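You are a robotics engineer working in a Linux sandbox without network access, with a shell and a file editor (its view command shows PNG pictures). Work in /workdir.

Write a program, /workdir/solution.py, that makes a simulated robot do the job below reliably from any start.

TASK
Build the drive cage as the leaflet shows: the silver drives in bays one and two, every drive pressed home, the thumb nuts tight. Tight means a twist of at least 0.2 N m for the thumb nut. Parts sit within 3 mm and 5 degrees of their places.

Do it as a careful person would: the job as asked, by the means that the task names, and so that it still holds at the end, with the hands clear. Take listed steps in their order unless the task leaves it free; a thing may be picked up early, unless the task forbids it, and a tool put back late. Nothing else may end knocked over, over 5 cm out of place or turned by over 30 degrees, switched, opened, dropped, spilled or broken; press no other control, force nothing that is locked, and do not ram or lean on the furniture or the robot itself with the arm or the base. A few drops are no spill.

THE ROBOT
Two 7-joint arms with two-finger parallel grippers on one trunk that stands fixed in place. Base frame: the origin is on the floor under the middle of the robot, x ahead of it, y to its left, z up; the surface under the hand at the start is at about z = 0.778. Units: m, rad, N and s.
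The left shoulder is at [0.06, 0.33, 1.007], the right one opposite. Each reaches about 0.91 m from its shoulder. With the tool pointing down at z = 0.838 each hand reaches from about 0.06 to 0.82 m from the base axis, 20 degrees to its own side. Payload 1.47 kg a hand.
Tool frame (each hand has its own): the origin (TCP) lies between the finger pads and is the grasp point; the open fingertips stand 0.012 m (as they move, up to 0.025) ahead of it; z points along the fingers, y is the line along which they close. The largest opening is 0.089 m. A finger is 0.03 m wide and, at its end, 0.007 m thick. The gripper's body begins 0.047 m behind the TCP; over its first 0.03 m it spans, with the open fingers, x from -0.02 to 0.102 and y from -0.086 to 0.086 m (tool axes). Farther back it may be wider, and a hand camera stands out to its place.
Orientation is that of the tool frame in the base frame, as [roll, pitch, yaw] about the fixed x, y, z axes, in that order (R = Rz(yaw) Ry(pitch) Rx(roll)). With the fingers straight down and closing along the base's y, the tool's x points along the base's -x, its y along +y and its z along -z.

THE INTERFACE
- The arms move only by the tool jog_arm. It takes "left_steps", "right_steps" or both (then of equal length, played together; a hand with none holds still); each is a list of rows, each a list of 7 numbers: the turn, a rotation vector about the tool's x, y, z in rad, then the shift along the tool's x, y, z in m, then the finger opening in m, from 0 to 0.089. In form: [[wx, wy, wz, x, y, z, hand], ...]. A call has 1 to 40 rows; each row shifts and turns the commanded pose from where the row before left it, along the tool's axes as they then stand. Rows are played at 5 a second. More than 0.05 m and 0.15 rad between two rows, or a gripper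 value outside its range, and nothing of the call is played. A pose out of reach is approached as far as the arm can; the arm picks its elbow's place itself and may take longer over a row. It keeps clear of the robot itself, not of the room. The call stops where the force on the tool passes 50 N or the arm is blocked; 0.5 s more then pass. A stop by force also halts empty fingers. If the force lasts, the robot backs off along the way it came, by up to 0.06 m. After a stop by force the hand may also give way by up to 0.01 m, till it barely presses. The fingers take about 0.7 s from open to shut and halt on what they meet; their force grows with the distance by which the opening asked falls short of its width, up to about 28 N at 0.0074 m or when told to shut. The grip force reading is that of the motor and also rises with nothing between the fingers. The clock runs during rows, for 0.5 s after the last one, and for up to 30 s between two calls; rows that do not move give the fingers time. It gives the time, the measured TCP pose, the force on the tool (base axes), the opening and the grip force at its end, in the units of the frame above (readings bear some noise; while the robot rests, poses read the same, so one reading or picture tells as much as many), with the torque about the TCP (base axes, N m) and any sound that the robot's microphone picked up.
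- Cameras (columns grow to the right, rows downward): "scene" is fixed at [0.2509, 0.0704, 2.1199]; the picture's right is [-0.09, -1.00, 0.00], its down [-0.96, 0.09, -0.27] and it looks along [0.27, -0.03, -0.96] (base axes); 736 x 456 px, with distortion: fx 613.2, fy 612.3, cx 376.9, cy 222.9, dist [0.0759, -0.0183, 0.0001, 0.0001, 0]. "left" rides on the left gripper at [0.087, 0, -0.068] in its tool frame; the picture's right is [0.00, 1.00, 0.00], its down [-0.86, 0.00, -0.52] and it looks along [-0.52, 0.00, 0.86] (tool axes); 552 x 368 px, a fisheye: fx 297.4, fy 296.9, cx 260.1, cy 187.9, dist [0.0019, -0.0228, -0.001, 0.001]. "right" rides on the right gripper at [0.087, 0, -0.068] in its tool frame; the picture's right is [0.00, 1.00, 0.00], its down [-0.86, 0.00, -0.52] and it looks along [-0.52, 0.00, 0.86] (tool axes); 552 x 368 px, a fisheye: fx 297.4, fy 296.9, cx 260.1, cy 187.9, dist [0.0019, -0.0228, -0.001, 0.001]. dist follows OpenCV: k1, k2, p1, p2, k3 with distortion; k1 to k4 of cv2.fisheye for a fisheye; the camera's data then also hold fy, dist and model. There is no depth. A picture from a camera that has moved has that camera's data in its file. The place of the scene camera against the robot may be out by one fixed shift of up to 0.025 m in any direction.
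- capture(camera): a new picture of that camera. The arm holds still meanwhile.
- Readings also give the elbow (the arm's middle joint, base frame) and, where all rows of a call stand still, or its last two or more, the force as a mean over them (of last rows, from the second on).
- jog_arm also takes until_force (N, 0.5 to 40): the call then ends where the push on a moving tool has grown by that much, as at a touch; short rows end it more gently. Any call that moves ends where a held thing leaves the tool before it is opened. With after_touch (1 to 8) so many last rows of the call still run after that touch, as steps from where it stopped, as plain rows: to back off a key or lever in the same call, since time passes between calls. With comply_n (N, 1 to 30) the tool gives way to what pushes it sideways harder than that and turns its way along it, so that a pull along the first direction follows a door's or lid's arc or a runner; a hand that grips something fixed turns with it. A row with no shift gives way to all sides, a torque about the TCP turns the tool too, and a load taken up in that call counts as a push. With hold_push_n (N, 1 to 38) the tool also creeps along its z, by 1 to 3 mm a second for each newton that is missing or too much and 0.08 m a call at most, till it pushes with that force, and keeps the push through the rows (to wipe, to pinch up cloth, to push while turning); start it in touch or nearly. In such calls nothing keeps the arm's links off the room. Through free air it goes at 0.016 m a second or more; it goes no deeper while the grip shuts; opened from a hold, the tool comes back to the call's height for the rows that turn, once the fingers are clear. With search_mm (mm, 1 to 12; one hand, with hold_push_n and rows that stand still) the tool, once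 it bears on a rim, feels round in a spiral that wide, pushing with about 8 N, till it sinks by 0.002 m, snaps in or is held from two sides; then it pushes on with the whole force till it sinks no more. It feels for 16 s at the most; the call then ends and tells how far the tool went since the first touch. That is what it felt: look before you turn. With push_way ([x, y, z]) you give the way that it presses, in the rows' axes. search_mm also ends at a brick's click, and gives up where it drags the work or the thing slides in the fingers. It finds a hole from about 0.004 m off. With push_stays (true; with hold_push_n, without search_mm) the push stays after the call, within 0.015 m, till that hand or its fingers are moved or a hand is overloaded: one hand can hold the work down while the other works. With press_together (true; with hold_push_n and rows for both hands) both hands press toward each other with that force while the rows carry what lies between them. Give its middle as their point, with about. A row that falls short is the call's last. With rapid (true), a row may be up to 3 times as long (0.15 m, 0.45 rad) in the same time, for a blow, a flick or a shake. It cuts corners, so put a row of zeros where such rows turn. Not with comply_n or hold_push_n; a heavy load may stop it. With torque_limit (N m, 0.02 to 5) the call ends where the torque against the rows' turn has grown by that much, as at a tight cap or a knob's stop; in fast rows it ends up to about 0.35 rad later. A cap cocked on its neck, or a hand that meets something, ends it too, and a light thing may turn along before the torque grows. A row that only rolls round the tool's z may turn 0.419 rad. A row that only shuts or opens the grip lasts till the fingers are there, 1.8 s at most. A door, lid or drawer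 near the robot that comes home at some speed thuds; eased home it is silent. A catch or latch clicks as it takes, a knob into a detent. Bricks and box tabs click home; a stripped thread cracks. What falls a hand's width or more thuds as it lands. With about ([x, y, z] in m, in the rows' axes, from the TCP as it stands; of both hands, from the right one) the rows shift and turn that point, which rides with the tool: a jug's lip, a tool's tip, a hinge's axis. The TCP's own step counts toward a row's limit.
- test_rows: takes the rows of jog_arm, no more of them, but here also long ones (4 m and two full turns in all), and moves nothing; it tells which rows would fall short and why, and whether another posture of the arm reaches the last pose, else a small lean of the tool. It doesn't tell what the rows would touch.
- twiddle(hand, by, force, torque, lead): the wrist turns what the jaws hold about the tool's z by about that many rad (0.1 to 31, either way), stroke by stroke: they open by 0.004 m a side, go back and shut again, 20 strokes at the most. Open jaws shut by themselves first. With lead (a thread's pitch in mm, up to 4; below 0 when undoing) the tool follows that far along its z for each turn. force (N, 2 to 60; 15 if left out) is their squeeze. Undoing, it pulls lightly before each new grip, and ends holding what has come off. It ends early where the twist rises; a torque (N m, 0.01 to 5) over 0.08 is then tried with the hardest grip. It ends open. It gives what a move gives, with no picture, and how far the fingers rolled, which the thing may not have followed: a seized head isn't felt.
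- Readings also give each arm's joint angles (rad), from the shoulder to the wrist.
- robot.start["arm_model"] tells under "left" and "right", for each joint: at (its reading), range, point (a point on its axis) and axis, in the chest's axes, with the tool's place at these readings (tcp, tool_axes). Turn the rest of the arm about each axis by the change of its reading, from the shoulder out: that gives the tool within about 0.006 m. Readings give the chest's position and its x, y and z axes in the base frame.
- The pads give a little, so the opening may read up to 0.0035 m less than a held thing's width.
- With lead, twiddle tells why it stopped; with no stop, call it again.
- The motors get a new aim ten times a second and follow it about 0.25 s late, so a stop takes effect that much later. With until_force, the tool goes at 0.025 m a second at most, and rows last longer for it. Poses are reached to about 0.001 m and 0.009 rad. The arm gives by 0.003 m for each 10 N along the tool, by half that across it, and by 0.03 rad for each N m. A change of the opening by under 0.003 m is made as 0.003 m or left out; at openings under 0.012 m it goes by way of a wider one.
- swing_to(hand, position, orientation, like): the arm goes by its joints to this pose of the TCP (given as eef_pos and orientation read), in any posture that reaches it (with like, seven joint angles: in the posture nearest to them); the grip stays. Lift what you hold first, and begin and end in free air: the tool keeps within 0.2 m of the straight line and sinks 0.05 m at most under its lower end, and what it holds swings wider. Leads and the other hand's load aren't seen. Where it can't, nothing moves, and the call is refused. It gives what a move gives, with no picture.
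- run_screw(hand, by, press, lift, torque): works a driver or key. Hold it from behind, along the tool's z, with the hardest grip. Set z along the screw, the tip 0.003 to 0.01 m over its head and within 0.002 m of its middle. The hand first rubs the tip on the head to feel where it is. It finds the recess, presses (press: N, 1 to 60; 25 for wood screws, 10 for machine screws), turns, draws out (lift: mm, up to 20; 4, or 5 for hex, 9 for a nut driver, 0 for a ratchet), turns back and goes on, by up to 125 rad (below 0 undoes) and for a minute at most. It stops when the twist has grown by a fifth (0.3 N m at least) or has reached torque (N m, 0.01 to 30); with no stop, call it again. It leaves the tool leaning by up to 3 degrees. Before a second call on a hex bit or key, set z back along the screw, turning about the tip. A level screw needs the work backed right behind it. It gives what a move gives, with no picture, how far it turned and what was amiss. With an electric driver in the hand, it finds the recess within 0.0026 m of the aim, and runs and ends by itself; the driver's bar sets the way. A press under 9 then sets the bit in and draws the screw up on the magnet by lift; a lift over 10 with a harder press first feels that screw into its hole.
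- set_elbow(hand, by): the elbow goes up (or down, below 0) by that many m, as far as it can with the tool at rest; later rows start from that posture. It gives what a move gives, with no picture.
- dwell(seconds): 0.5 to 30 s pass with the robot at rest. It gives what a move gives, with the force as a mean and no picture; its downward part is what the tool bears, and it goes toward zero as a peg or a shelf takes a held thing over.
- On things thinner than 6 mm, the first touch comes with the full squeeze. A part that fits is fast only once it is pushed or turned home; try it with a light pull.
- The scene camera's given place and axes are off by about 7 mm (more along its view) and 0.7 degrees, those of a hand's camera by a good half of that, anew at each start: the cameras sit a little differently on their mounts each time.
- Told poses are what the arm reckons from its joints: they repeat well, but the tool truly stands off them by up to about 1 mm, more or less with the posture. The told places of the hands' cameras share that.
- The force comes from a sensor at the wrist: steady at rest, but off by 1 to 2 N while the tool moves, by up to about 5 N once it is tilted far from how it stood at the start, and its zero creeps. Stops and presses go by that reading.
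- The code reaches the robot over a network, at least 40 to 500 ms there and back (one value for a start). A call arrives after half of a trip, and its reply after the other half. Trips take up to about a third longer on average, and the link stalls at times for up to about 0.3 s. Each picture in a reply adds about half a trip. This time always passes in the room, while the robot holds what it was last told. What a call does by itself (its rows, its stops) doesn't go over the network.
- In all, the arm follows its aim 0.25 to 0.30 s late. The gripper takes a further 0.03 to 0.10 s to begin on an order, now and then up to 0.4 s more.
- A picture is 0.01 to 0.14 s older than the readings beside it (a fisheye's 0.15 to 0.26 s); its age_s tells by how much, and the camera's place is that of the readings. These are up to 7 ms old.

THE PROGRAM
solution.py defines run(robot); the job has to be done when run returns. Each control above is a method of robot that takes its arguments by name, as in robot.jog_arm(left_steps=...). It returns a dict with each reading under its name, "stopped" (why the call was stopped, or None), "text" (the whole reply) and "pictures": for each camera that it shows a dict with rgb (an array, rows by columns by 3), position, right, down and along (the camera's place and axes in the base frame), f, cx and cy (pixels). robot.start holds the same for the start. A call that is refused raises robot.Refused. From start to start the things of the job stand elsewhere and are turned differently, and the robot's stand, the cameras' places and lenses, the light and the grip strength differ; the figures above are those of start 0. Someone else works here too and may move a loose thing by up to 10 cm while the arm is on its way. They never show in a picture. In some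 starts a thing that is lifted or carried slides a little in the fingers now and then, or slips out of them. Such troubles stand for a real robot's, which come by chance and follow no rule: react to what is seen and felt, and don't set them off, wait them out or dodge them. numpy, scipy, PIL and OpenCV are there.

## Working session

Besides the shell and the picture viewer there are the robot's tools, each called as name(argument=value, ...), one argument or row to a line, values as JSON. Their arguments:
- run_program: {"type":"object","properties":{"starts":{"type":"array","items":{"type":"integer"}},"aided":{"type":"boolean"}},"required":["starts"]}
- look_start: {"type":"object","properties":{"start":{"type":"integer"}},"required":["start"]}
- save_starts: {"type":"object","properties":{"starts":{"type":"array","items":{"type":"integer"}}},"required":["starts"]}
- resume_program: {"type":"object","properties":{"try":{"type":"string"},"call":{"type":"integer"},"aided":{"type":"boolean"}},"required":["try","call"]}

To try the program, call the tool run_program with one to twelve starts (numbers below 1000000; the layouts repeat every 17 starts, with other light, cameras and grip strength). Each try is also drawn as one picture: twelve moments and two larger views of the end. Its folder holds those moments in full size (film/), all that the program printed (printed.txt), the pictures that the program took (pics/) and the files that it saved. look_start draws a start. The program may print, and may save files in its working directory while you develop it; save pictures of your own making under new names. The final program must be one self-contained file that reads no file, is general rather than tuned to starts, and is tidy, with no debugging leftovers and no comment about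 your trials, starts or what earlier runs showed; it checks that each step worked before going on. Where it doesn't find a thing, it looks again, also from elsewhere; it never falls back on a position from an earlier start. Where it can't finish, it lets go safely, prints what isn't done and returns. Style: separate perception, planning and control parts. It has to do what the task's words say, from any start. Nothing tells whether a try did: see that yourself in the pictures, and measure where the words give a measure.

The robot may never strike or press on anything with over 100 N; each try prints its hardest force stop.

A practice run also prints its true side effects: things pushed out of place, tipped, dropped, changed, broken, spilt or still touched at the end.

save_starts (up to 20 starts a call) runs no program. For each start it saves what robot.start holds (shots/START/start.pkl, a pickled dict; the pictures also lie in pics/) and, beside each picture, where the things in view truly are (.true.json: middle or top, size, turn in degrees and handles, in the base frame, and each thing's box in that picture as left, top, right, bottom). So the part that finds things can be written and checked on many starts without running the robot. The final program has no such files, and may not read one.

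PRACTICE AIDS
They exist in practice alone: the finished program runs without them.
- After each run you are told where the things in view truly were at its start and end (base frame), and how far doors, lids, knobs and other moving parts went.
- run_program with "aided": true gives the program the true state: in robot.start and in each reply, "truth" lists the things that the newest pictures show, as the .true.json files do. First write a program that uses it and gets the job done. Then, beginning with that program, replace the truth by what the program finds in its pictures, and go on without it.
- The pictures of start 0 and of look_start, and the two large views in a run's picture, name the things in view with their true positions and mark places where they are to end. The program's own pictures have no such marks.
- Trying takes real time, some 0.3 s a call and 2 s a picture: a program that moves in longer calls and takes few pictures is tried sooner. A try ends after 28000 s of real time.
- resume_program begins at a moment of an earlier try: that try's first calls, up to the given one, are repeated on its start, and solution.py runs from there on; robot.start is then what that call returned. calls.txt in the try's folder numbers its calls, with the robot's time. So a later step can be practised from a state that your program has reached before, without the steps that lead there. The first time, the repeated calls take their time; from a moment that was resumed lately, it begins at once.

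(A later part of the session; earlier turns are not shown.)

```bash
cd /workdir && cat src/50_choices.py
```

```text
class Room:
    """What the arms have to keep clear of. Until there is a scene they keep high over the table."""

    TABLE = Boxes.spanning(((150, 1100), (-800, 900), (-50, 0)))
    UNSEEN = Boxes.spanning(((150, 1100), (-800, 900), (0, 140)), ((790, 1100), (-400, 400), (0, 270)))

    def __init__(self, arms):
        self.arms, self.scene, self.lost, self.unknown = arms, None, None, Boxes()
        self.at_home = {arm: (hand_boxes(89).moved(arm.home)
                              + arm.kinematics.links(arm.kinematics.solve(arm.home))).grown(25) for arm in arms}

    def obstacles(self, *left_out):
        """The table, the things on it, and the room's wall at its right end, with room for the elbow to lean."""
        edge = -520 if self.scene is None else self.scene.named("wall rack")[0].pose[1, 3] - 425
        wall = Boxes.spanning(((100, 1100), (edge - 100, edge), (0, 900)),
                              ((-500, 100), (edge - 100, edge + Kinematics.LEAN), (0, 900)))
        room = self.TABLE + self.unknown + wall
        return room + (self.UNSEEN if self.scene is None else hull_of(self.scene.others(self.lost, *left_out)))

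    def beware_of(self, thing, height=0):
        """Keeps the hands above that height round where a lost thing was; with None, nothing is lost any more."""
        self.lost, self.unknown = thing, Boxes()
        if thing is not None:
            x, y, _ = apply(thing.pose, thing.shape.middle())
            self.unknown = Boxes.spanning(((x - 110, x + 110), (y - 110, y + 110), (0, height)))

    def space_now(self, arm, opening):
        """The space of an arm with the other one where it is."""
        obstacles = self.obstacles() + arm.other.boxes().grown(0 if arm.other.held else 15)
        return Space(arm.kinematics, arm.body() + hand_boxes(opening), obstacles)

    def space_alone(self, arm, body, margin, *left_out):
        """The space of an arm with the other one at home."""
        return Space(arm.kinematics, body, self.obstacles(*left_out) + self.at_home[arm.other], margin)

    def can_straighten(self, arm):
        """Whether there is room to swing the joints to their upright posture for the present pose."""
        kinematics, space = arm.kinematics, self.space_now(arm, arm.opening)
        upright, here = kinematics.solve(arm.target), inverse(kinematics.forward(arm.joints)[0]) @ arm.target
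        if upright is None:
            return False
        postures = np.linspace(arm.joints, upright, 12)
        gaps = [kinematics.links(joints).gap(space.obstacles, 5) for joints in postures]
        poses = [kinematics.forward(joints)[0] @ here for joints in postures]
        return min(gaps) > gaps[0] - 5 and space.gap(poses) > 7

    def route(self, arm, goal, opening):
        space = self.space_now(arm, opening)
        if arm.held is None:
            return Router(space).route(arm.target, arm.joints, goal, 42)
        load = arm.held.hull().corners().mean((0, 1))
        return Router(space, load, hull_of(self.scene.things)).route(arm.target, arm.joints, goal, 30)

    def clear_above(self, arm):
        """The pose straight above at which the held part, or else the hand, is clear of everything."""
        body, obstacles = arm.load() if arm.held else arm.body(), self.obstacles()
        for height in range(0, 260, 4):
            pose = raised(arm.target, height)
            if body.moved(pose).gap(obstacles) > 10 or arm.kinematics.solve(raised(pose, 8), arm.joints) is None:
                break
        return pose

    def clear_behind(self, arm):
        """The pose back along the empty fingers at which they are clear of everything."""
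        hand, obstacles = hand_boxes(arm.width), self.obstacles() + arm.other.boxes()
        poses = [drawn_back(arm.target, back) for back in range(30, 150, 10)]
        return next((pose for pose in poses if hand.moved(pose).gap(obstacles) > 14), poses[-1])


# ----------------------------------------------------------------------------
# Planning: from where to look
# ----------------------------------------------------------------------------

SURVEY_OPENING = 60

# Where the left camera is aimed to survey the table (x, y, distance, azimuth, elevation); the right one mirrors it.
VANTAGES = [(400, 330, 340, 0, 71), (540, 400, 340, 30, 74), (680, 300, 340, 0, 84), (790, 100, 380, 0, 107),
            (640, 40, 340, 0, 84), (520, 0, 320, 70, 69), (380, 30, 340, 0, 74), (520, 120, 320, -70, 69)]


def aim(camera, target, distance, azimuth, elevation, spin=0.0):
    """The tool pose from which the camera has the target in the middle of its picture, turned by spin."""
    eye = shift(*target) @ turn(Z, azimuth - 90) @ turn(X, elevation + 90) @ turn(Z, spin)
    return drawn_back(eye, distance) @ inverse(camera.pose)


def table_viewpoints(room, arm, offset):
    """Poses from which a hand's camera sees its half of the table; the offset makes them differ from time to time."""
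    space = Space(arm.kinematics, hand_boxes(SURVEY_OPENING), room.obstacles())
    for x, y, distance, azimuth, elevation in VANTAGES:
        target = (x - offset, (y - offset) * arm.outward, 0)
        pose = aim(arm.camera, target, distance, (azimuth + offset / 2) * arm.outward, elevation)
        if space.admits(pose) is not None:
            yield pose


def close_viewpoints(room, arm, target, swing):
    """Poses from which a hand's camera sees the target from several sides, as near as there is room."""
    space = room.space_alone(arm, hand_boxes(89), 12)
    for azimuth, elevation in ((0, 50), (60, 45), (120, 45), (180, 55), (-60, 55), (-120, 55), (90, 80)):
        for distance in range(240, 460, 40):
            poses = [aim(arm.camera, target, distance, (azimuth + swing) * arm.outward, elevation, spin)
                     for spin in range(0, 360, 45)]
            options = [(arm.kinematics.strain(joints), pose)
                       for pose in poses if (joints := space.admits(pose)) is not None]
            if options:
                yield cheapest(options)
                break


def watching_viewpoints(room, arm, poses, target):
    """Poses from which the idle hand sees the target from the side, while the other works at these poses."""
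    worker, working = arm.other.kinematics, hand_boxes(30).moved(poses)
    for joints in map(worker.solve, poses):
        working += Boxes() if joints is None else worker.links(joints)
    space = Space(arm.kinematics, hand_boxes(89), room.obstacles() + working.grown(25), 12)
    closing = np.degrees(np.arctan2(*poses[0][1::-1, 1]))

    def cost(choice):
        distance, azimuth, elevation, spin = choice
        askew = abs((azimuth - closing + 90) % 180 - 90)
        return (abs(askew - 25) / 25 + (elevation - 30) / 15 + (distance - 250) / 50 + abs(spin) / 60
                + abs(azimuth - 70 * arm.outward) / 100)

    azimuths = np.arange(0, 181, 15) * arm.outward
    for choice in sorted(itertools.product((250, 285, 330), azimuths, (30, 42), (0, -45, 45, -90, 90)), key=cost):
        pose = aim(arm.camera, target, *choice)
        eye = apply(pose, arm.camera.pose[:3, 3])
        joints = None if hand_boxes(30).moved(poses[0]).hide(eye, target[None]).any() else space.admits(pose)
        if joints is not None and arm.kinematics.ease(joints) > 0.25:
            yield pose


# ----------------------------------------------------------------------------
# Planning: which hand, which grip, and where things are put
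# ----------------------------------------------------------------------------

ARRIVAL = 22
STEEPEST = 70
PAD = np.array(list(itertools.product((-12, -6, 0, 6, 12), [0], -np.arange(0.5, 30))))


def fitting_grips(kind):
    """The grips with which a part can be fitted: either way round, and leaning where that is allowed."""
    tips = shift(z=fingertip(kind.grip.width))
    for lean, spin in itertools.product(kind.leans, spins(180)):
        pose = kind.grip.pose @ spin @ tips @ turn(Y, lean) @ inverse(tips)
        yield Grip(raised(pose, 15 * abs(np.sin(np.radians(lean)))), kind.grip.width)


def pinch_places(size):
    """Where the fingertips may go on a face of that size: across a broad one, or about the edges of a narrow one."""
    if size > 8:
        return np.linspace(1 - size / 2, size / 2 - 1, 7)
    return [-size / 2 - 5, 0.8 - size / 2, size / 2 - 0.8, size / 2 + 5]


def pinches(shape, box, tips, width):
    """The grips, each with a cost, that have the fingertips at that pose on one box of a shape, if they hold it."""
    touching = PAD[box.distances(apply(tips, PAD))[0] == 0]
    if len(touching) < 5:
        return []
    pose = drawn_back(tips, fingertip(width))
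    lever = np.linalg.norm(apply(tips, touching.mean(0)) - shape.middle())
    for play in (12, 6, 3):
        if (hand_boxes(width + 1.5) + hand_boxes(min(width + play, 89))).moved(pose).gap(shape.hull, 1) > 0.3:
            cost = lever / 40 + 0.4 * np.sqrt(len(PAD) / len(touching)) + 3 / play
            return [(cost, Grip(pose @ spin, width, play, touching[:, 2].min() > -6)) for spin in spins(180)]
    return []


def loose_grips(part):
    """Pinches from above on any one solid box of a part, however it lies: the surest hold first."""
    symmetries, options = KINDS[part.name].symmetries, []
    solids = zip(part.shape.boxes.poses, part.shape.hull.halves)
    for (centre, half), axis, angle in itertools.product(solids, range(3), range(0, 360, 15)):
        frame = centre @ make_pose(np.roll(np.eye(3), axis - 1, axis=0))
        across, width, along = 2 * np.roll(half, 1 - axis)
        lean = min(lean_of(part.pose @ symmetry @ frame @ turn(Y, angle)) for symmetry in symmetries)
        if width > 82 or lean > STEEPEST:
            continue
        for x, z in itertools.product(pinch_places(across), pinch_places(along)):
            found = pinches(part.shape, Boxes([centre], [half]), frame @ shift(x, 0, z) @ turn(Y, angle), width)
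            options += [(cost + lean / 40, grip) for cost, grip in found]
    slants = NUT_SLANTS if part.name == "nut" and tilt_of(part.pose) > 60 else []
    return slants + by_cost(options)


def between_hands(taking, middle, outward):
    """In the giving hand's frame: a frame at a part's middle, with the two wrists above it to the left and right."""
    left = unit(taking[:3, 2] - Z) * outward
    up = unit(np.cross(np.cross(left, -taking[:3, 2] - Z + 1e-3 * X), left))
    return make_pose(np.c_[np.cross(left, up), left, up], middle)


class Pick:
    """A hand with a grip, and the tool's poses at the part and short of it."""

    def __init__(self, arm, grip, pose, hover, joints):
        self.arm, self.grip, self.pose, self.hover, self.joints = arm, grip, pose, hover, joints


class Planner:
    """Chooses how parts are taken, passed from hand to hand, put down and fitted.

    held is always a part's pose in the tool frame, and width the opening of the fingers on it.
    """

    def __init__(self, room):
        self.room, self.arms, self.scene = room, room.arms, room.scene

    def reach_for(self, arm, part, grip, pose):
        """A pick at that tool pose, if the open hand can get there along its fingers."""
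        hand = hand_boxes(grip.opening) + hand_boxes(grip.width)
        space = self.room.space_alone(arm, hand, 0.8, part)
        if space.gap(pose) < space.margin:
            return None
        everything = self.room.obstacles()
        for back in range(40, 130, 10):
            if hand.moved(drawn_back(pose, back)).gap(everything) > 10:
                way = [drawn_back(pose, back * share) for share in (0, 0.25, 0.5, 0.75, 1)]
                joints = space.admits(*way) if space.joints(raised(pose, 40)) is not None else None
                return None if joints is None else Pick(arm, grip, pose, way[-1], joints)
        return None

    def lowest_release(self, part, seated, width):
        """The lowest pose over the seated one at which the fingers have room to let go."""
        hand, obstacles = hand_boxes(width) + hand_boxes(width + 6), self.room.obstacles(part)
        for height in range(110):
            if hand.moved(raised(seated, height)).gap(obstacles, 3) > 1.2:
                return raised(seated, height)
        return raised(seated, 110)

    def placing(self, arm, part, seat, held, width):
        """The seat turned the easiest way for a part held so, with the joints there; None if it cannot go in."""
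        kind, options = KINDS[part.name], []
        space = self.room.space_alone(arm, hand_boxes(width), 1.0, part)
        for symmetry in kind.symmetries:
            seated = self.scene.cage.pose @ seat @ symmetry @ inverse(held)
            if lean_of(seated) > 50 or arm.kinematics.solve(seated) is None:
                continue
            release = self.lowest_release(part, seated, width)
            joints = space.admits(release, raised(seated, kind.entry + ARRIVAL - seat[2, 3]))
            if joints is not None and (release - seated)[2, 3] < min(kind.engaged - seat[2, 3], 45):
                options.append((arm.kinematics.strain(joints), (seat @ symmetry, joints)))
        return cheapest(options)

    def direct_pick(self, part, seat):
        """The easiest pick after which the same hand can fit the part, if there is one."""
        kind, options = KINDS[part.name], []
        for arm, grip in itertools.product(self.arms, fitting_grips(kind)):
            picks = [self.reach_for(arm, part, grip, part.pose @ symmetry @ grip.pose) for symmetry in kind.symmetries]
            placing = any(picks) and self.placing(arm, part, seat, inverse(grip.pose), grip.width)
            if placing:
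                options += [(arm.kinematics.strain(pick.joints, placing[1]) + lean_of(grip.pose) / 15, pick)
                            for pick in filter(None, picks)]
        return cheapest(options)

    def loose_picks(self, part):
        arms = sorted(self.arms, key=lambda arm: apart(arm.home, part.pose)[0])
        for grip, arm in itertools.product(loose_grips(part), arms):
            poses = [part.pose @ symmetry @ grip.pose for symmetry in KINDS[part.name].symmetries]
            picks = [self.reach_for(arm, part, grip, pose) for pose in poses if lean_of(pose) < STEEPEST]
            if any(picks):
                yield cheapest((arm.kinematics.strain(pick.joints) + lean_of(pick.pose) / 10, pick)
                               for pick in filter(None, picks))

    def loose_pick(self, part, seat):
        """A pick of any sort: for choice one after which the part can be fitted or passed to the other hand."""
        tried = []
        for pick in itertools.islice(self.loose_picks(part), 80):
            hold = pick.arm, part, seat, inverse(pick.grip.pose), pick.grip.width
            if self.placing(*hold) or self.meeting(*hold):
                return pick
            tried.append(pick)
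        if not tried:
            raise Lost(part, "seems to lie where neither hand can take it")
        return tried[0]

    def upright(self, point, opening, part):
        """The arm and the pose, fingers down, with which a point on the cage is reached most easily."""
        hand, obstacles, options = hand_boxes(opening), self.room.obstacles(part), []
        for arm, heading in itertools.product(self.arms, range(0, 360, 15)):
            pose = tool_pose(point, heading)
            joints = Space(arm.kinematics, hand, obstacles, 1.0).admits(pose, raised(pose, 40))
            if joints is not None:
                away = np.dot(apart(arm.target, pose), (0.005, 0.02))
                options.append((arm.kinematics.strain(joints) + away, (arm, pose)))
        if not options:
            raise Trouble(f"neither hand reaches the {part.name} in the cage")
        return cheapest(options)

    def resting_place(self, arm):
        """The tool's pose that leaves the held part on the bare table, face down, turned and with room all round."""
        part = arm.held
        level, things = levelled(part.shape, arm.pose @ part.pose), hull_of(self.scene.things)
        level = shift(*-apply(level, part.shape.middle())[:2]) @ level
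        spots = np.array(list(itertools.product(range(280, 601, 20), range(-360, 401, 20), [5])))
        detours = sum(np.linalg.norm(spots[:, :2] - place, axis=1) for place in (arm.pose[:2, 3], (450, 0)))
        crowding = np.maximum(140 - things.distances(spots).min(0), 0)
        space = self.room.space_alone(arm, arm.body(), 8)
        for spot, yaw in itertools.product(spots[np.argsort(detours + 10 * crowding)[:150]], (90, -90, 45, -45, 0)):
            pose = shift(*spot[:2]) @ turn(Z, yaw) @ level @ inverse(part.pose)
            if space.admits(raised(pose, arm.slide + 30)) is not None and space.joints(pose) is not None:
                return pose
        raise Trouble(f"there is no room to put the {part.name} down")

    def meeting_places(self, part):
        """Frames in which the hands may meet: low, over the bare table and with the wrists up for choice."""
        spots = np.array(list(itertools.product(range(300, 601, 50), range(-200, 201, 50), (90, 140, 190))))
        nearest = hull_of(self.scene.others(part)).distances(spots * [1, 1, 0] + 5 * Z).min(0)
        risks = spots[:, 2] / 60 + 5 * np.clip(1 - nearest / 120, 0, 1) + np.abs(spots[:, 1]) / 200
        turns = itertools.product((0, -30, 30), (0, -30, 30, -60, 60, -90, 90, -135, 135, 180), (0, -20, 20))
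        places = by_cost((risk + np.abs(angles).sum() / 40, (spot, angles))
                         for angles in turns for spot, risk in zip(spots, risks))
        return [shift(*spot) @ turn(Z, yaw) @ turn(Y, pitch) @ turn(X, roll)
                for spot, (yaw, pitch, roll) in places[:3000]]

    def takings(self, taker, part, seat, held, giving_hand):
        """Grips for fitting a part that is in the other hand, each with its pose in that hand's frame."""
        kind, found = KINDS[part.name], []
        for short, grip in itertools.product((0, 2.5), fitting_grips(kind)):
            grip = Grip(drawn_back(grip.pose, short), grip.width)
            hand = (hand_boxes(grip.opening) + hand_boxes(grip.width)).moved([shift(z=-back) for back in (0, 25, 50)])
            poses = [held @ symmetry @ grip.pose for symmetry in kind.symmetries]
            poses = [pose for pose in poses if hand.moved(pose).gap(giving_hand) > 2.5]
            if poses and len(found) < 4 and self.placing(taker, part, seat, inverse(grip.pose), grip.width):
                found += [(grip, pose) for pose in poses]
        return found

    def meeting(self, giver, part, seat, held, width):
        """The pose at which a hand can offer a part held so, and the other hand's pick there; None if there is none."""
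        taker, obstacles, middle = giver.other, self.room.obstacles(part), apply(held, part.shape.middle())
        giving_hand = hand_boxes(width) + hand_boxes(min(width + 10, 89))
        giving = Space(giver.kinematics, giving_hand + part.shape.hull.moved(held), obstacles, 22)
        takings = [(grip, pose, inverse(between_hands(pose, middle, giver.outward)))
                   for grip, pose in self.takings(taker, part, seat, held, giving_hand)]
        for place, (grip, taking, frame) in itertools.product(self.meeting_places(part) if takings else (), takings):
            offer = place @ frame
            joints = giving.admits(offer, drawn_back(offer, 40))
            if joints is None or giver.kinematics.ease(joints) < 0.2:
                continue
            pose, hover = offer @ taking, drawn_back(offer @ taking, 50)
            giving_arm = giver.kinematics.links(joints).grown(10)
            joints = Space(taker.kinematics, hand_boxes(grip.opening), obstacles + giving_arm, 15).admits(pose, hover)
            if joints is not None and taker.kinematics.ease(joints) > 0.2:
                return offer, Pick(taker, grip, pose, hover, joints)
        return None

    def better_sites(self):
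        """Where the cage would be clearly better built than where its floor is, the best place first.

        A good site is level, before the robot, with the numbers toward it and with room all round.
        """
        floor, cage = self.scene.cage, Boxes.spanning(((-76, 76), (-58, 58), (0, ROD_TOP)))
        wishes = [(thing.hull(), 70 if thing.name in RACKS else 55) for thing in self.scene.others(floor)]
        middle = np.array([self.scene.named("divider rack")[0].pose[0, 3] / 2 + 170, 0])

        def cost(pose):
            crowding = sum((wish - cage.moved(pose).gap(hull, wish)) ** 2 for hull, wish in wishes)
            askew = 3 * abs(yaw_of(pose) + 90) + 200 * tilt_of(pose)
            return crowding / 4 + np.linalg.norm(pose[:2, 3] - middle) + askew

        sites = [shift(x, y) @ turn(Z, -90) for x in range(330, 531, 15) for y in range(-150, 181, 15)]
        limit = cost(floor.pose) - 70
        return by_cost(option for option in zip(map(cost, sites), sites) if option[0] < limit)

    def floor_pick(self, site):
        """The easiest pick by a rod with which the floor can be set on the site, if there is one."""
        floor, options = self.scene.cage, []
        for arm, (x, y), spin in itertools.product(self.arms, RODS, spins(180)):
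            grip = Grip(tool_pose((x, y, 107), np.degrees(np.arctan2(y, x)) + 90) @ spin, 4.3)
            pick = self.reach_for(arm, floor, grip, floor.pose @ grip.pose)
            placing = self.reach_for(arm, floor, grip, site @ grip.pose)
            if pick and placing:
                options.append((arm.kinematics.strain(pick.joints, placing.joints), pick))
        return cheapest(options)
```

```bash
cd /workdir && cat src/30_finding.py
```

```text
# ----------------------------------------------------------------------------
# Perception: finding the things on the table
# ----------------------------------------------------------------------------

TABLE_AREA = (200, -640), (920, 560)


def besides(things, *left_out):
    return [thing for thing in things if thing not in left_out]


def face_values(views, thing, points, normal, others, image_of):
    """What the pictures hold at some points of a thing's face, wherever they are seen squarely."""
    values = []
    for view in views:
        pose, eye = thing.pose_in(view), view.eye[:3, 3]
        spots = apply(pose, points)
        pixels = view.project(spots)
        seen = view.camera.shows(pixels) & (unit(eye - spots) @ pose[:3, :3] @ normal > 0.6)
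        seen &= ~view.screens(others).hide(eye, spots)
        values.extend(sample(image_of(view), pixels)[seen])
    return np.array(values)


def brightness(views, drive, others):
    """How light a drive's top is, beside its label."""
    points = [(x, y, 100) for x in (-2, 2) for y in (12, 18, 24)]
    values = face_values(views, drive, points, Z, others, lambda view: view.image / np.median(view.image))
    return np.median(values) if len(values) else 0.0


def lettering(views, floor, others):
    """How much print there is where the floor has its bay numbers, over that between them."""
    amounts = []
    for offset in (0, 10):
        points = [(x + offset + dx, y, 4.8) for x in BAYS for dx in (-1.5, 0, 1.5) for y in (-54, -52.5, -51)]
        values = face_values(views, floor, points, Z, others, lambda view: view.tensor[..., 0] + view.tensor[..., 2])
        amounts.append(np.sqrt(values).mean() if len(values) else 1.0)
    return amounts[0] / amounts[1]


def evidence(views, thing, others):
    """How much speaks for a thing lying this way round: edges and markings that show count for it, the rest against."""
    if thing.name == "floor":
        return lettering(views, thing, others)
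    marked = thing.shape.joined(MARKINGS.get(thing.shape, Shape()), np.eye(4))
    return (edge_scores(views, Thing(thing.name, marked, thing.pose), others) - 0.28).sum()


def right_way_round(views, thing, ways, others, freedom, expected=None):
    """Of poses with the same outline, the one borne out best; one like the expected has the benefit of doubt."""
    def merit(pose):
        amount = evidence(views, thing.at(pose), others)
        #D log('   way',thing.name,fmt(pose),'%.1f'%amount)
        return amount + (0.3 * abs(amount) if expected is not None and apart(pose, expected)[1] < 40 else 0)

    fits = [best_fit(views, thing, [way], others, freedom) for way in ways]
    return max((pose for pose, score in fits if score > 0), key=merit, default=ways[0])


def filled_rack(name):
    size, part, slots = RACKS[name]
    shape = rack_shape(*size)
    for slot in slots:
        shape = shape.joined(KINDS[part].shape, slot)
    return shape


def empty_rack(name):
    size, part, slots = RACKS[name]
    shape, foot = rack_shape(*size), KINDS[part].shape.hull.corners().max((0, 1)) + 0.7
    for slot in slots:
        shape.mark(at_height(slot, size[2])[:3, 3], foot[0] * X, foot[1] * Y, Z)
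    return shape


def hull_of(things):
    return sum((thing.hull() for thing in things if thing.holder is None), Boxes())


def free_places(grid, shape, poses, others, peaks, count):
    """The best fitting places where the shape stands in one of these ways and no other thing does."""
    taken = hull_of(others)
    free = (pose for pose in grid.candidates(shape, poses, peaks) if shape.boxes.moved(pose).gap(taken) > -5)
    return list(itertools.islice(free, count))


class Survey:
    """Finds everything on the table in pictures from many sides, and calibrates the cameras on it."""

    LARGE = [*RACKS, "floor", "cover"]
    ALL = [*LARGE, "backplane", "leaflet"] + 4 * ["nut"]

    def __init__(self, views, opening):
        self.views, self.things = views, []
        cameras = {view.camera for view in views}
        hands = [calibrate_on_fingers([view for view in views if view.camera is camera], opening) for camera in cameras]
        self.search(self.LARGE, 0.28)
        refine(views, {**{thing: FLAT for thing in self.things}, **{fingers: FIXED for fingers in hands},
                       **{camera: MOUNT_ERROR for camera in cameras}, **{view: ARM_ERROR for view in views}},
               reaches=(5, 4, 3, 2, 2, 2))
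        self.things = [thing for thing in self.things if support(views, thing, besides(self.things, thing)) > 0.4]
        self.search(self.ALL, 0.38)

    def missing(self, names=ALL):
        return list((Counter(names) - Counter(thing.name for thing in self.things)).elements())

    @staticmethod
    def as_laid_out(name):
        """A thing's shape before the work begins, and the ways in which it may stand then."""
        if name in RACKS:
            return filled_rack(name), spins(5, 180)
        if name == "leaflet":
            return leaflet_shape(), [turn(Z, yaw) for yaw in range(-130, -49, 2)]
        if name == "backplane":
            return KINDS[name].shape, [raised(spin, 10) for spin in spins(5)]
        return KINDS[name].shape, spins(360) if name == "nut" else spins(4, 180)

    def search(self, names, needed):
        grid = EdgeGrid(self.views, *TABLE_AREA, known=self.things)
        for name in self.missing(names):
            shape, poses = self.as_laid_out(name)
            thing = Thing(name, shape, np.eye(4))
            places = free_places(grid, shape, poses, self.things, 30 if name == "nut" else 2, 5)
            thing.pose, score = best_fit(self.views, thing, places, self.things)
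            #D log('survey',name,fmt(thing.pose),'%.2f'%score)
            if score > needed:
                self.things.append(thing)

    def itemised(self):
        """The things one by one, each the right way round, with the drives told apart."""
        things = []
        for thing in self.things:
            if thing.name in RACKS:
                _, name, slots = RACKS[thing.name]
                things += [Thing(name, KINDS[name].shape, thing.pose @ slot) for slot in slots]
                thing = Thing(thing.name, empty_rack(thing.name), thing.pose)
            elif thing.name == "backplane":
                things.append(Thing("stand", stand_shape(), at_height(thing.pose, 0)))
            things.append(thing)
        for thing in things:
            if thing.name in ("floor", "backplane", "wall", "black drive"):
                ways = [thing.pose, thing.pose @ HALF_TURN]
                thing.pose = right_way_round(self.views, thing, ways, besides(things, thing), FLAT)
        drives = [thing for thing in things if thing.name == "black drive"]
        #D log('drives',[round(brightness(self.views, drive, besides(things, drive)),2) for drive in drives])
        for drive in sorted(drives, key=lambda drive: brightness(self.views, drive, besides(things, drive)))[3:]:
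            drive.name = "silver drive"
        return things


def grounded(shape, pose, height=0.0):
    """The pose moved up or down till the shape's lowest corner is at that height."""
    return raised(pose, height - shape.hull.moved(pose).corners()[..., 2].min())


def stances(shape, tilts, heights, step):
    """Poses in which a shape rests on a face or leans on an edge, but for a half turn about its own upright."""
    rotations = []
    for tilt, flip in itertools.product(tilts, (np.eye(4), turn(X, 180))):
        for rotation in (turn(X, tilt) @ flip, turn(Y, tilt) @ flip, turn(X, 90) @ turn(Z, tilt) @ flip):
            if not any(np.allclose(rotation[2], other[2], atol=1e-3) for other in rotations):
                rotations.append(rotation)
    poses = [grounded(shape, rotation, height) for rotation in rotations for height in heights]
    return [spin @ pose for pose in poses for spin in spins(step, 180)]


def turned_in_place(shape, pose, angles):
    """The poses that turns about each axis through the shape's middle make of a pose."""
    middle = shift(*shape.middle())
    return [pose @ middle @ turn(axis, angle) @ inverse(middle) for axis in (X, Y, Z) for angle in angles]


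def in_own_axes(freedom, pose):
    return (freedom.reshape(2, 3) @ np.abs(pose[:3, :3])).ravel()


def levelled(shape, pose):
    """The nearest pose in which the shape has a face square on the table."""
    axis = pose[:3, np.abs(pose[2, :3]).argmax()]
    middle = shift(*apply(pose, shape.middle()))
    tipping = turn(unit(np.cross(axis, Z) * np.sign(axis[2])), np.degrees(np.arccos(min(abs(axis[2]), 1))))
    return grounded(shape, middle @ tipping @ inverse(middle) @ pose)


class Search:
    """Looks for a lost thing among the others, however it stands, lies or leans.

    The hints are poses that are tried first. A find is a pose with its support.
    """

    SURE = 0.5

    def __init__(self, views, thing, others, hints):
        self.views, self.thing, self.others, self.hints = views, thing, others, hints
        self.shape, self.taken = thing.shape, hull_of(others)

    def is_possible(self, pose):
        """Whether the thing would rest on something, and reach into nothing but a hinted slot or guide."""
        hull, middle = self.shape.hull.moved(pose), self.shape.middle()
        hinted = any(np.linalg.norm(apply(pose, middle) - apply(hint, middle)) < 10 for hint in self.hints)
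        return (min(hull.corners()[..., 2].min(), hull.gap(self.taken)) < 6
                and (hinted or self.shape.boxes.moved(pose).gap(self.taken) > -7))

    def fit(self, poses, freedom=FREE):
        """The best possible find near any of the poses."""
        doubt = len(self.views) * len(self.shape.samples) / 30
        return best_fit(self.views, self.thing, poses, self.others, freedom, doubt, self.is_possible)

    def polished(self, poses):
        """The same, bettered by small turns, half turns, and steps of about one bay, for as long as they help."""
        pose, score = self.fit(poses)
        while score > 0.12:
            steps = [pose @ spin @ shift(*19 * way[:3, 0]) for spin in spins(180) for way in spins(90)]
            better, better_score = self.fit(turned_in_place(self.shape, pose, (-12, -5, 5, 12, 180)) + steps)
            if better_score < score + 0.005:
                break
            pose, score = better, better_score
        return pose, score

    def ways_to_lie(self):
        """Sets of poses to try everywhere, the plainest first."""
        near = self.taken.distances(np.r_[self.thing.pose[:2, 3], 60])[:, 0] < 120
        tops = self.taken.corners()[near, :, 2].max(1)
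        tops = np.unique((tops[tops < 125] / 4).round()) * 4
        if self.thing.name == "nut":
            return [NUT_STANCES, [raised(pose, top) for pose in NUT_STANCES for top in tops]]
        sets = [stances(self.shape, (0, 90), [0], 5), stances(self.shape, np.arange(0, 180, 7.5), [0], 7.5),
                stances(self.shape, (0, 90), range(4, 130, 4), 7.5), stances(self.shape, range(0, 180, 10), tops, 10)]
        if self.thing.name == "floor":
            return [[pose for pose in poses if tilt_of(pose) < 25] for poses in sets[:2]]
        return sets

    def best(self, area):
        small = self.thing.name == "nut"
        grid = EdgeGrid(self.views, *area, 2.5 if small else 4.0, known=self.others)
        finds = [self.polished([self.thing.pose, *self.hints])]
        #D log('  hint',self.thing.name,fmt(finds[0][0]),'%.2f'%finds[0][1])
        for poses in self.ways_to_lie():
            if finds[-1][1] > self.SURE:
                break
            finds.append(self.polished(free_places(grid, self.shape, poses, self.others, 2, 25 if small else 10)))
            #D log('  search',len(poses),fmt(finds[-1][0]),'%.2f'%finds[-1][1])
        return max(finds, key=lambda find: find[1])

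    def settled(self, pose):
        """The pose made level on the table, if the pictures allow that."""
        level = levelled(self.shape, pose)
        level, level_score = self.fit([level], in_own_axes(FLAT, level))
        stands_free = self.shape.hull.moved(level).gap(self.taken) > 2 and apart(level, pose)[0] < 4
        return level if level_score > self.fit([pose])[1] - (0.1 if stands_free else 0.03) else pose


class Scene:
    """What is known to stand on the table. The cage is its floor joined with the parts fitted so far."""

    HELD = np.array([4, 0.3, 5, 0.0007, 0.08, 0.004])
    OFFERED = np.array([3, 2, 3, 0.03, 0.06, 0.03])
    SETTLED = np.array([2, 2, 0.5, 0.002, 0.002, 0.02])
    OTHER_ARM = np.array([1, 1, 1, 0.002, 0.002, 0.002])

    def __init__(self, things):
        self.things, self.fitted = things, []
        self.cage = self.named("floor")[0]
        self.origins = {thing: thing.pose for thing in things}

    def named(self, name):
        return [thing for thing in self.things if thing.name == name]

    def others(self, *things):
        return besides(self.things, *things)

    def absorb(self, part, seat):
        self.things.remove(part)
        self.fitted.append((part.name, seat))
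        self.cage.shape = self.cage.shape.joined(part.shape, seat)
        self.cage.pose = shift(*self.cage.pose[:2, 3]) @ turn(Z, yaw_of(self.cage.pose))

    def confirm(self, views, thing):
        """Brings a thing's pose up to date, or raises Lost if it is not about where it was."""
        freedom = in_own_axes(self.OFFERED if thing.holder else self.SETTLED, thing.pose)
        doubt = 25 if thing is self.cage else 3
        pose, score = best_fit(views, thing, [thing.pose], self.others(thing), freedom, doubt)
        if thing is self.cage and score < 0.4:
            offsets = itertools.product(range(-12, 13, 6), range(-12, 13, 6), (-4, 0, 4))
            poses = [thing.pose @ shift(x, y) @ turn(Z, yaw) for x, y, yaw in offsets]
            pose, score = best_fit(views, thing, poses, self.others(thing), freedom, doubt)
        #D log('  confirm',thing.name,'%.2f'%score,difference(thing.pose,pose)*[1,1,1,57,57,57])
        if score < 0.3:
            raise Lost(thing, "is not where it was")
        thing.pose = pose

    def confirm_for_grasp(self, views, part):
        """The same from near by, where it also shows for sure on which side a loose nut has its collar."""
        believed = part.pose
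        if part.name == "nut" and part.holder is None:
            over = grounded(part.shape, believed @ shift(z=18) @ turn(X, 180), part.hull().corners()[..., 2].min())
            freedom = in_own_axes(self.SETTLED, believed)
            part.pose = right_way_round(views, part, [believed, over], self.others(part), freedom)
        self.confirm(views, part)
        if apart(believed, part.pose)[1] > 90:
            raise Trouble(f"the {part.name} lies the other way round")

    def likely_poses(self, thing, seat):
        """What a lost thing may have fallen into: a vacant slot of its sort, or its guides in the cage."""
        poses, taken = [], [other.pose for other in self.others(thing) if other.shape is thing.shape]
        for owner, origin in self.origins.items():
            if (owner is thing or owner.shape is thing.shape) and all(apart(origin, pose)[0] > 10 for pose in taken):
                angles = (-22, -14, -6, 6, 14, 22) if apart(origin, thing.pose)[0] < 150 else ()
                leaning = [origin @ turn(axis, angle) for axis in (X, Y) for angle in angles]
                poses += [grounded(thing.shape, pose, origin[2, 3]) for pose in (origin, *leaning)]
        return poses + ([] if seat is None else self.heights_in(thing, seat))

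    def ways_round(self, thing, pose):
        """The poses that a find may stand for. A cage with parts in it is not taken to have turned far."""
        if thing is self.cage:
            ways = sorted([pose, pose @ HALF_TURN], key=lambda way: apart(way, thing.pose)[1])
            return ways[:1] if self.fitted else ways
        return [pose] if thing.name == "nut" else [pose, *turned_in_place(thing.shape, pose, [180])]

    def locate(self, views, thing, seat, area):
        """Moves a lost thing to where it fits best within an area, and tells how well it does."""
        if not views:
            return 0.0
        others = self.others(thing)
        if thing is not self.cage:
            with contextlib.suppress(Lost):
                self.confirm(views, self.cage)
        elif self.fitted:
            others = [other for other in others if hull_of([other]).gap(thing.hull()) > 0]
        search = Search(views, thing, others, self.likely_poses(thing, seat))
        pose, score = search.best(area)
        if score > 0.2:
            expected = None if thing is self.cage else thing.pose
            pose = right_way_round(views, thing, self.ways_round(thing, pose), others, FREE, expected)
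            thing.pose = search.settled(pose)
        return score

    def measure_held(self, views, part):
        """Finds how a held part sits in the fingers and lies to the cage, from its own and the other hand's view."""
        freedom = in_own_axes(self.HELD, part.pose)
        stage = {self.cage: self.SETTLED, **{view: self.OTHER_ARM for view in views[1:]}}
        #D before=part.pose,self.cage.pose,views[-1].pose
        self.confirm(views, self.cage)
        refine(views, stage, self.others(self.cage), (4, 3, 3))
        slides = [shift(z=slide) @ part.pose for slide in (0, 4, -4, 8, 12, 16)]
        pose, score = best_fit(views, part, slides, self.others(part), freedom)
        if score < 0.42:
            slews = [shift(x) @ turn(Y, angle) @ slide
                     for slide, x, angle in itertools.product(slides, (0, -6, 6), (0, -8, 8, -16, 16))]
            pose, score = best_fit(views, part, slews, self.others(part), freedom)
        if score < 0.25:
            raise Trouble(f"the {part.name} is not made out in the hand")
        part.pose = pose
        refine(views, {part: freedom, **stage}, self.others(part, self.cage), (2, 2, 2))
        #D log('  held',np.array([support(views, thing, self.others(thing)) for thing in (part, self.cage)]),*[difference(a,b)*[1,1,1,57,57,57] for a,b in zip(before,(part.pose,self.cage.pose,views[-1].pose))])

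    def heights_in(self, part, seat):
        """The poses that a part passes in its guides, from its seat upward."""
        heights = np.arange(seat[2, 3], KINDS[part.name].engaged + 3, 5)
        return [self.cage.pose @ at_height(seat, height) for height in heights]

    def is_in_guides(self, part, seat):
        kind = KINDS[part.name]
        relative = inverse(self.cage.pose @ seat) @ part.pose
        turned = min(apart(relative, symmetry)[1] for symmetry in kind.symmetries)
        straight = tilt_of(relative) < 8 if part.name == "nut" else turned < 4
        return (part.holder is None and straight and np.hypot(*relative[:2, 3]) < 3
                and seat[2, 3] + relative[2, 3] < kind.engaged + 1)

    def find_in_guides(self, views, part, seat):
        """Finds how high a released part stands, or raises Lost if it is not in its guides."""
        self.confirm(views, self.cage)
        freedom = np.array([1, 1, 3, 0.01, 0.01, 0.01])
        pose, score = best_fit(views, part, self.heights_in(part, seat), self.others(part), freedom)
        #D log('  seat','%.2f'%score,difference(self.cage.pose @ seat, pose)*[1,1,1,57,57,57])
        if score < 0.3 or not self.is_in_guides(part.at(pose), seat):
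            raise Lost(part, "is not in its guides")
        part.pose = pose
```

```bash
cd /workdir && cat src/10_models.py
```

```text
# ----------------------------------------------------------------------------
# Models: what the parts, the racks and the gripper measure
# ----------------------------------------------------------------------------

class Shape:
    """Boxes that fill it, boxes that enclose it, and samples along the edges that show in a picture.

    A sample holds a point, its tangent, the normals of the two faces that meet there,
    and a radius if it stands for the outline of a round post.
    """

    def __init__(self, spacing=6.0):
        self.spacing = spacing
        self.boxes = self.hull = Boxes()
        self.samples = np.zeros((0, 13))

    def solid(self, *spans, rounding=0.0):
        self.hull += Boxes.spanning(spans)
        self.boxes += Boxes.spanning(spans).grown(-rounding * (X + Y))

    def line(self, start, end, face, other_face=None, radius=0.0):
        start, end = np.array(start, float), np.array(end, float)
        count = max(1, round(np.linalg.norm(end - start) / self.spacing))
        points = start + (np.arange(count)[:, None] + 0.5) / count * (end - start)
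        rest = np.r_[unit(end - start), face, face if other_face is None else other_face, radius]
        self.samples = np.r_[self.samples, np.c_[points, np.tile(rest, (count, 1))]]

    def block(self, *spans, hidden=(), corner=0.0):
        """A solid box with its edges, but for those along the hidden axes."""
        self.solid(*spans)
        spans = np.sort(np.array(spans, float), axis=1)
        for along, i, j in itertools.product(range(3), (0, 1), (0, 1)):
            first, second = (along + 1) % 3, (along + 2) % 3
            ends = np.zeros((2, 3))
            ends[:, along] = spans[along] + [corner, -corner]
            ends[:, first], ends[:, second] = spans[first, i], spans[second, j]
            if along not in hidden and ends[1, along] - ends[0, along] > 2.5:
                self.line(*ends, np.eye(3)[first] * (2 * i - 1), np.eye(3)[second] * (2 * j - 1))

    def plate(self, x, y, thickness, corner=0.0):
        self.solid((-x, x), (-y, y), (0, thickness))
        self.mark((0, 0, thickness), x * X, y * Y, Z, corner)
        self.mark((0, 0, 0), x * X, y * Y, -Z, corner)

    def mark(self, centre, across, along, face, corner=0.0):
        """A rectangle on a face, given by its two half sides."""
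        for side, run in ((across, along), (along, across)):
            run = run - corner * unit(run)
            for middle in (centre + side, centre - side):
                self.line(middle - run, middle + run, face)

    def hole(self, centre, radius, axis, length):
        for face in (axis, -axis):
            self.ring(centre + face * length / 2, radius, face)

    def ring(self, centre, radius, face, rim=False):
        """A circle on a face: a hole, or with rim the end of a cylinder."""
        across = np.roll(face, 1)
        count = max(8, 4 * round(np.pi * radius / self.spacing))
        for angle in np.arange(count) * 2 * np.pi / count:
            out = across * np.cos(angle) + np.cross(face, across) * np.sin(angle)
            point, tangent = np.array(centre) + radius * out, np.cross(face, out)
            self.line(point - 0.1 * tangent, point + 0.1 * tangent, face, out if rim else face)

    def post(self, x, y, bottom, top, radius):
        self.solid((x - radius, x + radius), (y - radius, y + radius), (bottom, top), rounding=0.3 * radius)
        for side in (-radius, radius):
            self.line((x, y, bottom + 1), (x, y, top - 1), 0 * Z, radius=side)

    def joined(self, other, pose):
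        whole = Shape()
        whole.boxes, whole.hull = self.boxes + other.boxes.moved(pose), self.hull + other.hull.moved(pose)
        samples = other.samples.copy()
        samples[:, :12] = (samples[:, :12].reshape(-1, 3) @ pose[:3, :3].T).reshape(-1, 12)
        samples[:, :3] += pose[:3, 3]
        whole.samples = np.r_[self.samples, samples]
        return whole

    def middle(self):
        corners = self.hull.corners().reshape(-1, 3)
        return (corners.min(0) + corners.max(0)) / 2

    def outline(self, pose, eye):
        """The samples' points and tangents at a pose, and which of them face the eye."""
        eye = apply(inverse(pose), eye)
        points, tangents, face, other_face = (self.samples[:, i:i + 3] for i in (0, 3, 6, 9))
        radius = self.samples[:, 12:]
        sight = unit(eye - points)
        facing = np.maximum((face * sight).sum(1), (other_face * sight).sum(1)) > 0.12
        facing = (facing | (radius[:, 0] != 0)) & (np.abs((tangents * sight).sum(1)) < 0.96)
        points = points + radius * unit(np.cross(tangents, sight))
        return apply(pose, points), tangents @ pose[:3, :3].T, facing


BAYS = (-40, -20, 0, 20, 40)
GROOVES = (-50, -30, -10, 10, 30, 50)
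RODS = tuple(itertools.product((-66, 66), (-42, 42)))
ROD_TOP = 130.0
NUT_TORQUE = 0.28


def floor_shape():
    shape = Shape()
    shape.plate(76, 58, 4.8)
    for x, y in RODS:
        shape.post(x, y, 5, 115, 2.15)
        shape.post(x, y, 115, ROD_TOP, 2.5)
    for x, y in itertools.product((-52, 52), (-22, 22)):
        shape.ring((x, y, 9.6), 4.5, Z, rim=True)
    for x in (-52, 52):
        shape.post(x, 22, 10, 16, 1.5)
    return shape


def backplane_shape():
    shape = Shape()
    shape.plate(58, 29, 1.3)
    for x in BAYS:
        shape.mark((x, -8.5, 2.2), 4.1 * X, 19 * Y, Z)
        shape.mark((x, 20.5, 4.2), 3.5 * X, 4.5 * Y, Z)
        shape.solid((x - 1.5, x + 1.5), (-24, 8), (1.3, 10))
    for x in (-52, 52):
        shape.hole((x, 22, 0.65), 1.85, Z, 1.3)
    return shape


def wall_shape():
    shape = Shape()
    shape.block((-59.5, 59.5), (-1, 3.8), (0, 110), hidden=(2,))
    for x in (-66, 66):
        shape.block((x - 6.3, x + 6.3), (-6.4, 6.4), (0, 110))
        shape.hole((x, 0, 55), 2.8, Z, 110)
    for x, z, (y, face) in itertools.product(BAYS, (30, 58, 86), ((-1, -Y), (3.8, Y))):
        shape.mark((x, y, z), 3.6 * X, 10 * Z, face, corner=2.5)
    ribs = [((x - 15, x + 15), (3.8, 6.4), (14, 94)) for x in (-40, 0, 40)]
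    shape.hull += Boxes.spanning(*ribs, ((-59.5, 59.5), (3.8, 6.4), (0, 14)))
    return shape


def divider_shape():
    shape = Shape(5.0)
    shape.block((-1.5, 1.5), (-38, 38), (0, 80))
    for y, z in itertools.product((-20, 0, 20), (17, 40)):
        shape.hole((0, y, z), 5.5, X, 3)
    return shape


def drive_shape():
    shape = Shape(5.0)
    shape.block((-7.4, 7.4), (-35, 35), (0, 100))
    shape.mark((0, -14, 100), 5 * X, 15.2 * Y, Z)
    shape.mark((7.4, 0, 53), 28 * Y, 38 * Z, X)
    return shape


def wall_markings():
    """Finer lines that tell which way round a wall is: its ribs, and the ends of its slots."""
    shape = Shape()
    for x, side in itertools.product(GROOVES, (-2, 2)):
        shape.line((x + side, 6.4, 18), (x + side, 6.4, 90), Y)
    shape.spacing = 1.5
    for x, z, (y, face) in itertools.product(BAYS, (20, 40, 48, 68, 76, 96), ((-1, -Y), (3.8, Y))):
        shape.line((x - 1.5, y, z), (x + 1.5, y, z), face)
    return shape


def drive_markings():
    """The same for a drive: its bar code, and the print on its top."""
    shape = Shape(2.0)
    for y in range(-18, 19, 4):
        shape.line((7.4, y, 23), (7.4, y, 31), X)
    for x in (-2.8, 2.8):
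        shape.line((x, -26, 100), (x, -2, 100), Z)
    return shape


def cover_shape():
    shape = Shape()
    shape.plate(76, 52, 3, corner=5)
    shape.block((-34.3, 34.3), (-5.8, 5.8), (18, 27.3))
    for x in (-30.2, 30.2):
        shape.block((x - 4.1, x + 4.1), (-5.8, 5.8), (3, 18), hidden=(0, 1))
    for x, y in RODS:
        shape.hole((x, y, 1.5), 2.75, Z, 3)
    for x, y, (z, face) in itertools.product(BAYS, (-24, 24), ((0, -Z), (3, Z))):
        shape.mark((x, y, z), 3.75 * X, 9.5 * Y, face, corner=3)
    return shape


def nut_shape():
    shape = Shape()
    shape.post(0, 0, 4, 14, 12.6)
    shape.solid((-5.5, 5.5), (-5.5, 5.5), (0, 4), rounding=1.5)
    shape.ring((0, 0, 14), 12.6, Z, rim=True)
    shape.ring((0, 0, 4), 12.6, -Z, rim=True)
    shape.ring((0, 0, 0), 5.5, -Z, rim=True)
    shape.hole((0, 0, 7), 2.6, Z, 14)
    return shape


def rack_shape(length, width, height):
    shape = Shape(8.0)
    shape.block((-length / 2, length / 2), (-width / 2, width / 2), (0, height))
    return shape


def stand_shape():
    """The block under the backplane, which hides it: room is left all round for where it may be."""
    shape = Shape()
    shape.hull = Boxes.spanning(((-48, 48), (-26, 26), (0, 10)))
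    return shape


def leaflet_shape():
    board = Shape(12.0)
    board.block((-210, 210), (0, 3), (0, 297))
    return Shape().joined(board, turn(X, -30))


def fingertip(opening):
    """How far the fingertips stand ahead of the tool's origin."""
    return np.sqrt(54 ** 2 - (opening / 2 - 9) ** 2) - 29


def finger_shape(opening):
    """The edges of the open finger pads that stand out against the table."""
    shape, tip = Shape(2.5), fingertip(opening)
    for side in (-1, 1):
        inner, outer = side * opening / 2, side * (opening / 2 + 6.8)
        shape.line((-12, inner, tip), (12, inner, tip), X)
        shape.line((-15, inner, tip - 3), (-15, inner, tip - 28), X)
        shape.line((14.5, inner + 2 * side, tip - 0.3), (14.5, outer - side, tip - 0.3), X)
        shape.line((15, outer, tip - 2), (15, outer, tip - 12), X)
    return shape


def hand_boxes(opening):
    """The gripper with its camera and wrist, in the tool frame."""
    tip, knuckle = fingertip(opening), np.interp(opening, (0, 20, 50, 89), (50, 61, 74, 86))
    spans = [((-24, 31), (-50, 50), (-80, -45)), ((-38, 38), (-50, 50), (-150, -70)),
             ((-58, -33), (-25, 25), (-122, -78)), ((74, 111), (-16, 16), (-104, -60)),
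             ((37, 90), (-16, 16), (-135, -85)), ((-42, 42), (-42, 42), (-295, -150))]
    for side in (-1, 1):
        inner = side * opening / 2
        spans += [((-15, 15), (inner, inner + 7 * side), (tip - 7, tip)),
                  ((-15, 15), (inner, inner + 12 * side), (tip - 40, tip - 7)),
                  ((-15, 15), (inner, inner + 24 * side), (tip - 60, tip - 36)),
                  ((-13, 13), (inner, side * knuckle), (-85, tip - 52))]
    return Boxes.spanning(*spans)


HALF_TURN = turn(Z, 180)


class Grip:
    """Where the tool sits on a part, and how thick the part is between the fingers."""

    def __init__(self, pose, width, play=12, shallow=False):
        self.pose, self.width, self.shallow = pose, width, shallow
        self.opening = min(width + play, 89)


class Kind:
    """A sort of part: its shape, the turns that leave it the same, and how it is held and fitted.

    Heights are those of its underside over the table: at entry it first meets the cage, and
    once down to engaged it is guided. It is pressed home at a point on its top, with a force in N.
    """

    def __init__(self, shape, symmetries, grip, entry=0, engaged=0, press=None, force=0, leans=(0, -15, 15, -28, 28)):
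        self.shape, self.symmetries, self.grip, self.leans = shape, symmetries, grip, leans
        self.entry, self.engaged, self.press, self.force = entry, engaged, press, force


# A nut stands on its collar, lies on its top, or stands on its rim.
NUT_STANCES = [shift(), shift(z=14) @ turn(X, 180),
               *[shift(z=12.6) @ spin @ turn(X, 90) @ shift(z=-9) for spin in spins(12)]]

# Slanting grips on a nut that lies on its top or on its rim, which leave room to get it upright.
NUT_SLANTS = [Grip(shift(z=13) @ turn(Y, 45) @ shift(15, 0, -fingertip(25)), 25),
              Grip(shift(0.5, 0, 9) @ turn(Y, 135) @ shift(z=-fingertip(25)), 25)]

DRIVE = Kind(drive_shape(), spins(360), Grip(tool_pose((0, 0, 105), 90), 14.8), 116, 90, (0, 0, 100), 30)
KINDS = {
    "floor": Kind(floor_shape(), spins(360), None),
    "backplane": Kind(backplane_shape(), spins(360), Grip(tool_pose((0, -8, 29), 90), 3.2), 16, 14, (0, -2, 10), 18),
    "wall": Kind(wall_shape(), spins(360), Grip(tool_pose((0, 2.7, 88)), 7.2), 130, 110, (0, 1.4, 110), 8),
    "divider": Kind(divider_shape(), spins(180), Grip(tool_pose((0, 0, 84), 90), 2.9), 116, 88, (0, 0, 80), 5),
    "silver drive": DRIVE,
    "black drive": DRIVE,
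    "cover": Kind(cover_shape(), spins(180), Grip(tool_pose((0, 0, 31)), 11.5), 130, 125, (0, 0, 29.5), 10),
    "nut": Kind(nut_shape(), spins(30), Grip(tool_pose((0, 0, 27)), 25), 130, 127),
}

MARKINGS = {KINDS["wall"].shape: wall_markings(), DRIVE.shape: drive_markings()}

# The leaflet's steps: each part with its place in the frame of the cage's floor.
LEAFLET = [
    ("backplane", shift(z=10)),
    ("wall", shift(0, 42, 6) @ HALF_TURN),
    ("wall", shift(0, -42, 6)),
    *[("divider", shift(x, 0, 20)) for x in GROOVES],
    *[("silver drive", shift(x, 0, 15)) for x in BAYS[:2]],
    *[("black drive", shift(x, 0, 15)) for x in BAYS[2:]],
    ("cover", shift(z=116)),
    *[("nut", shift(x, y, 119)) for x, y in RODS],
]

# The racks: their sizes, and what stands in their slots.
RACKS = {
    "wall rack": ((166, 88, 24), "wall", [shift(0, -26, 4), shift(0, 26, 4) @ HALF_TURN]),
    "divider rack": ((212, 94, 24), "divider", [shift(36 * slot - 90, 0, 4) for slot in range(6)]),
    "drive rack": ((226, 92, 29), "black drive", [shift(46 * slot - 92, 0, 4) for slot in range(5)]),
}
```

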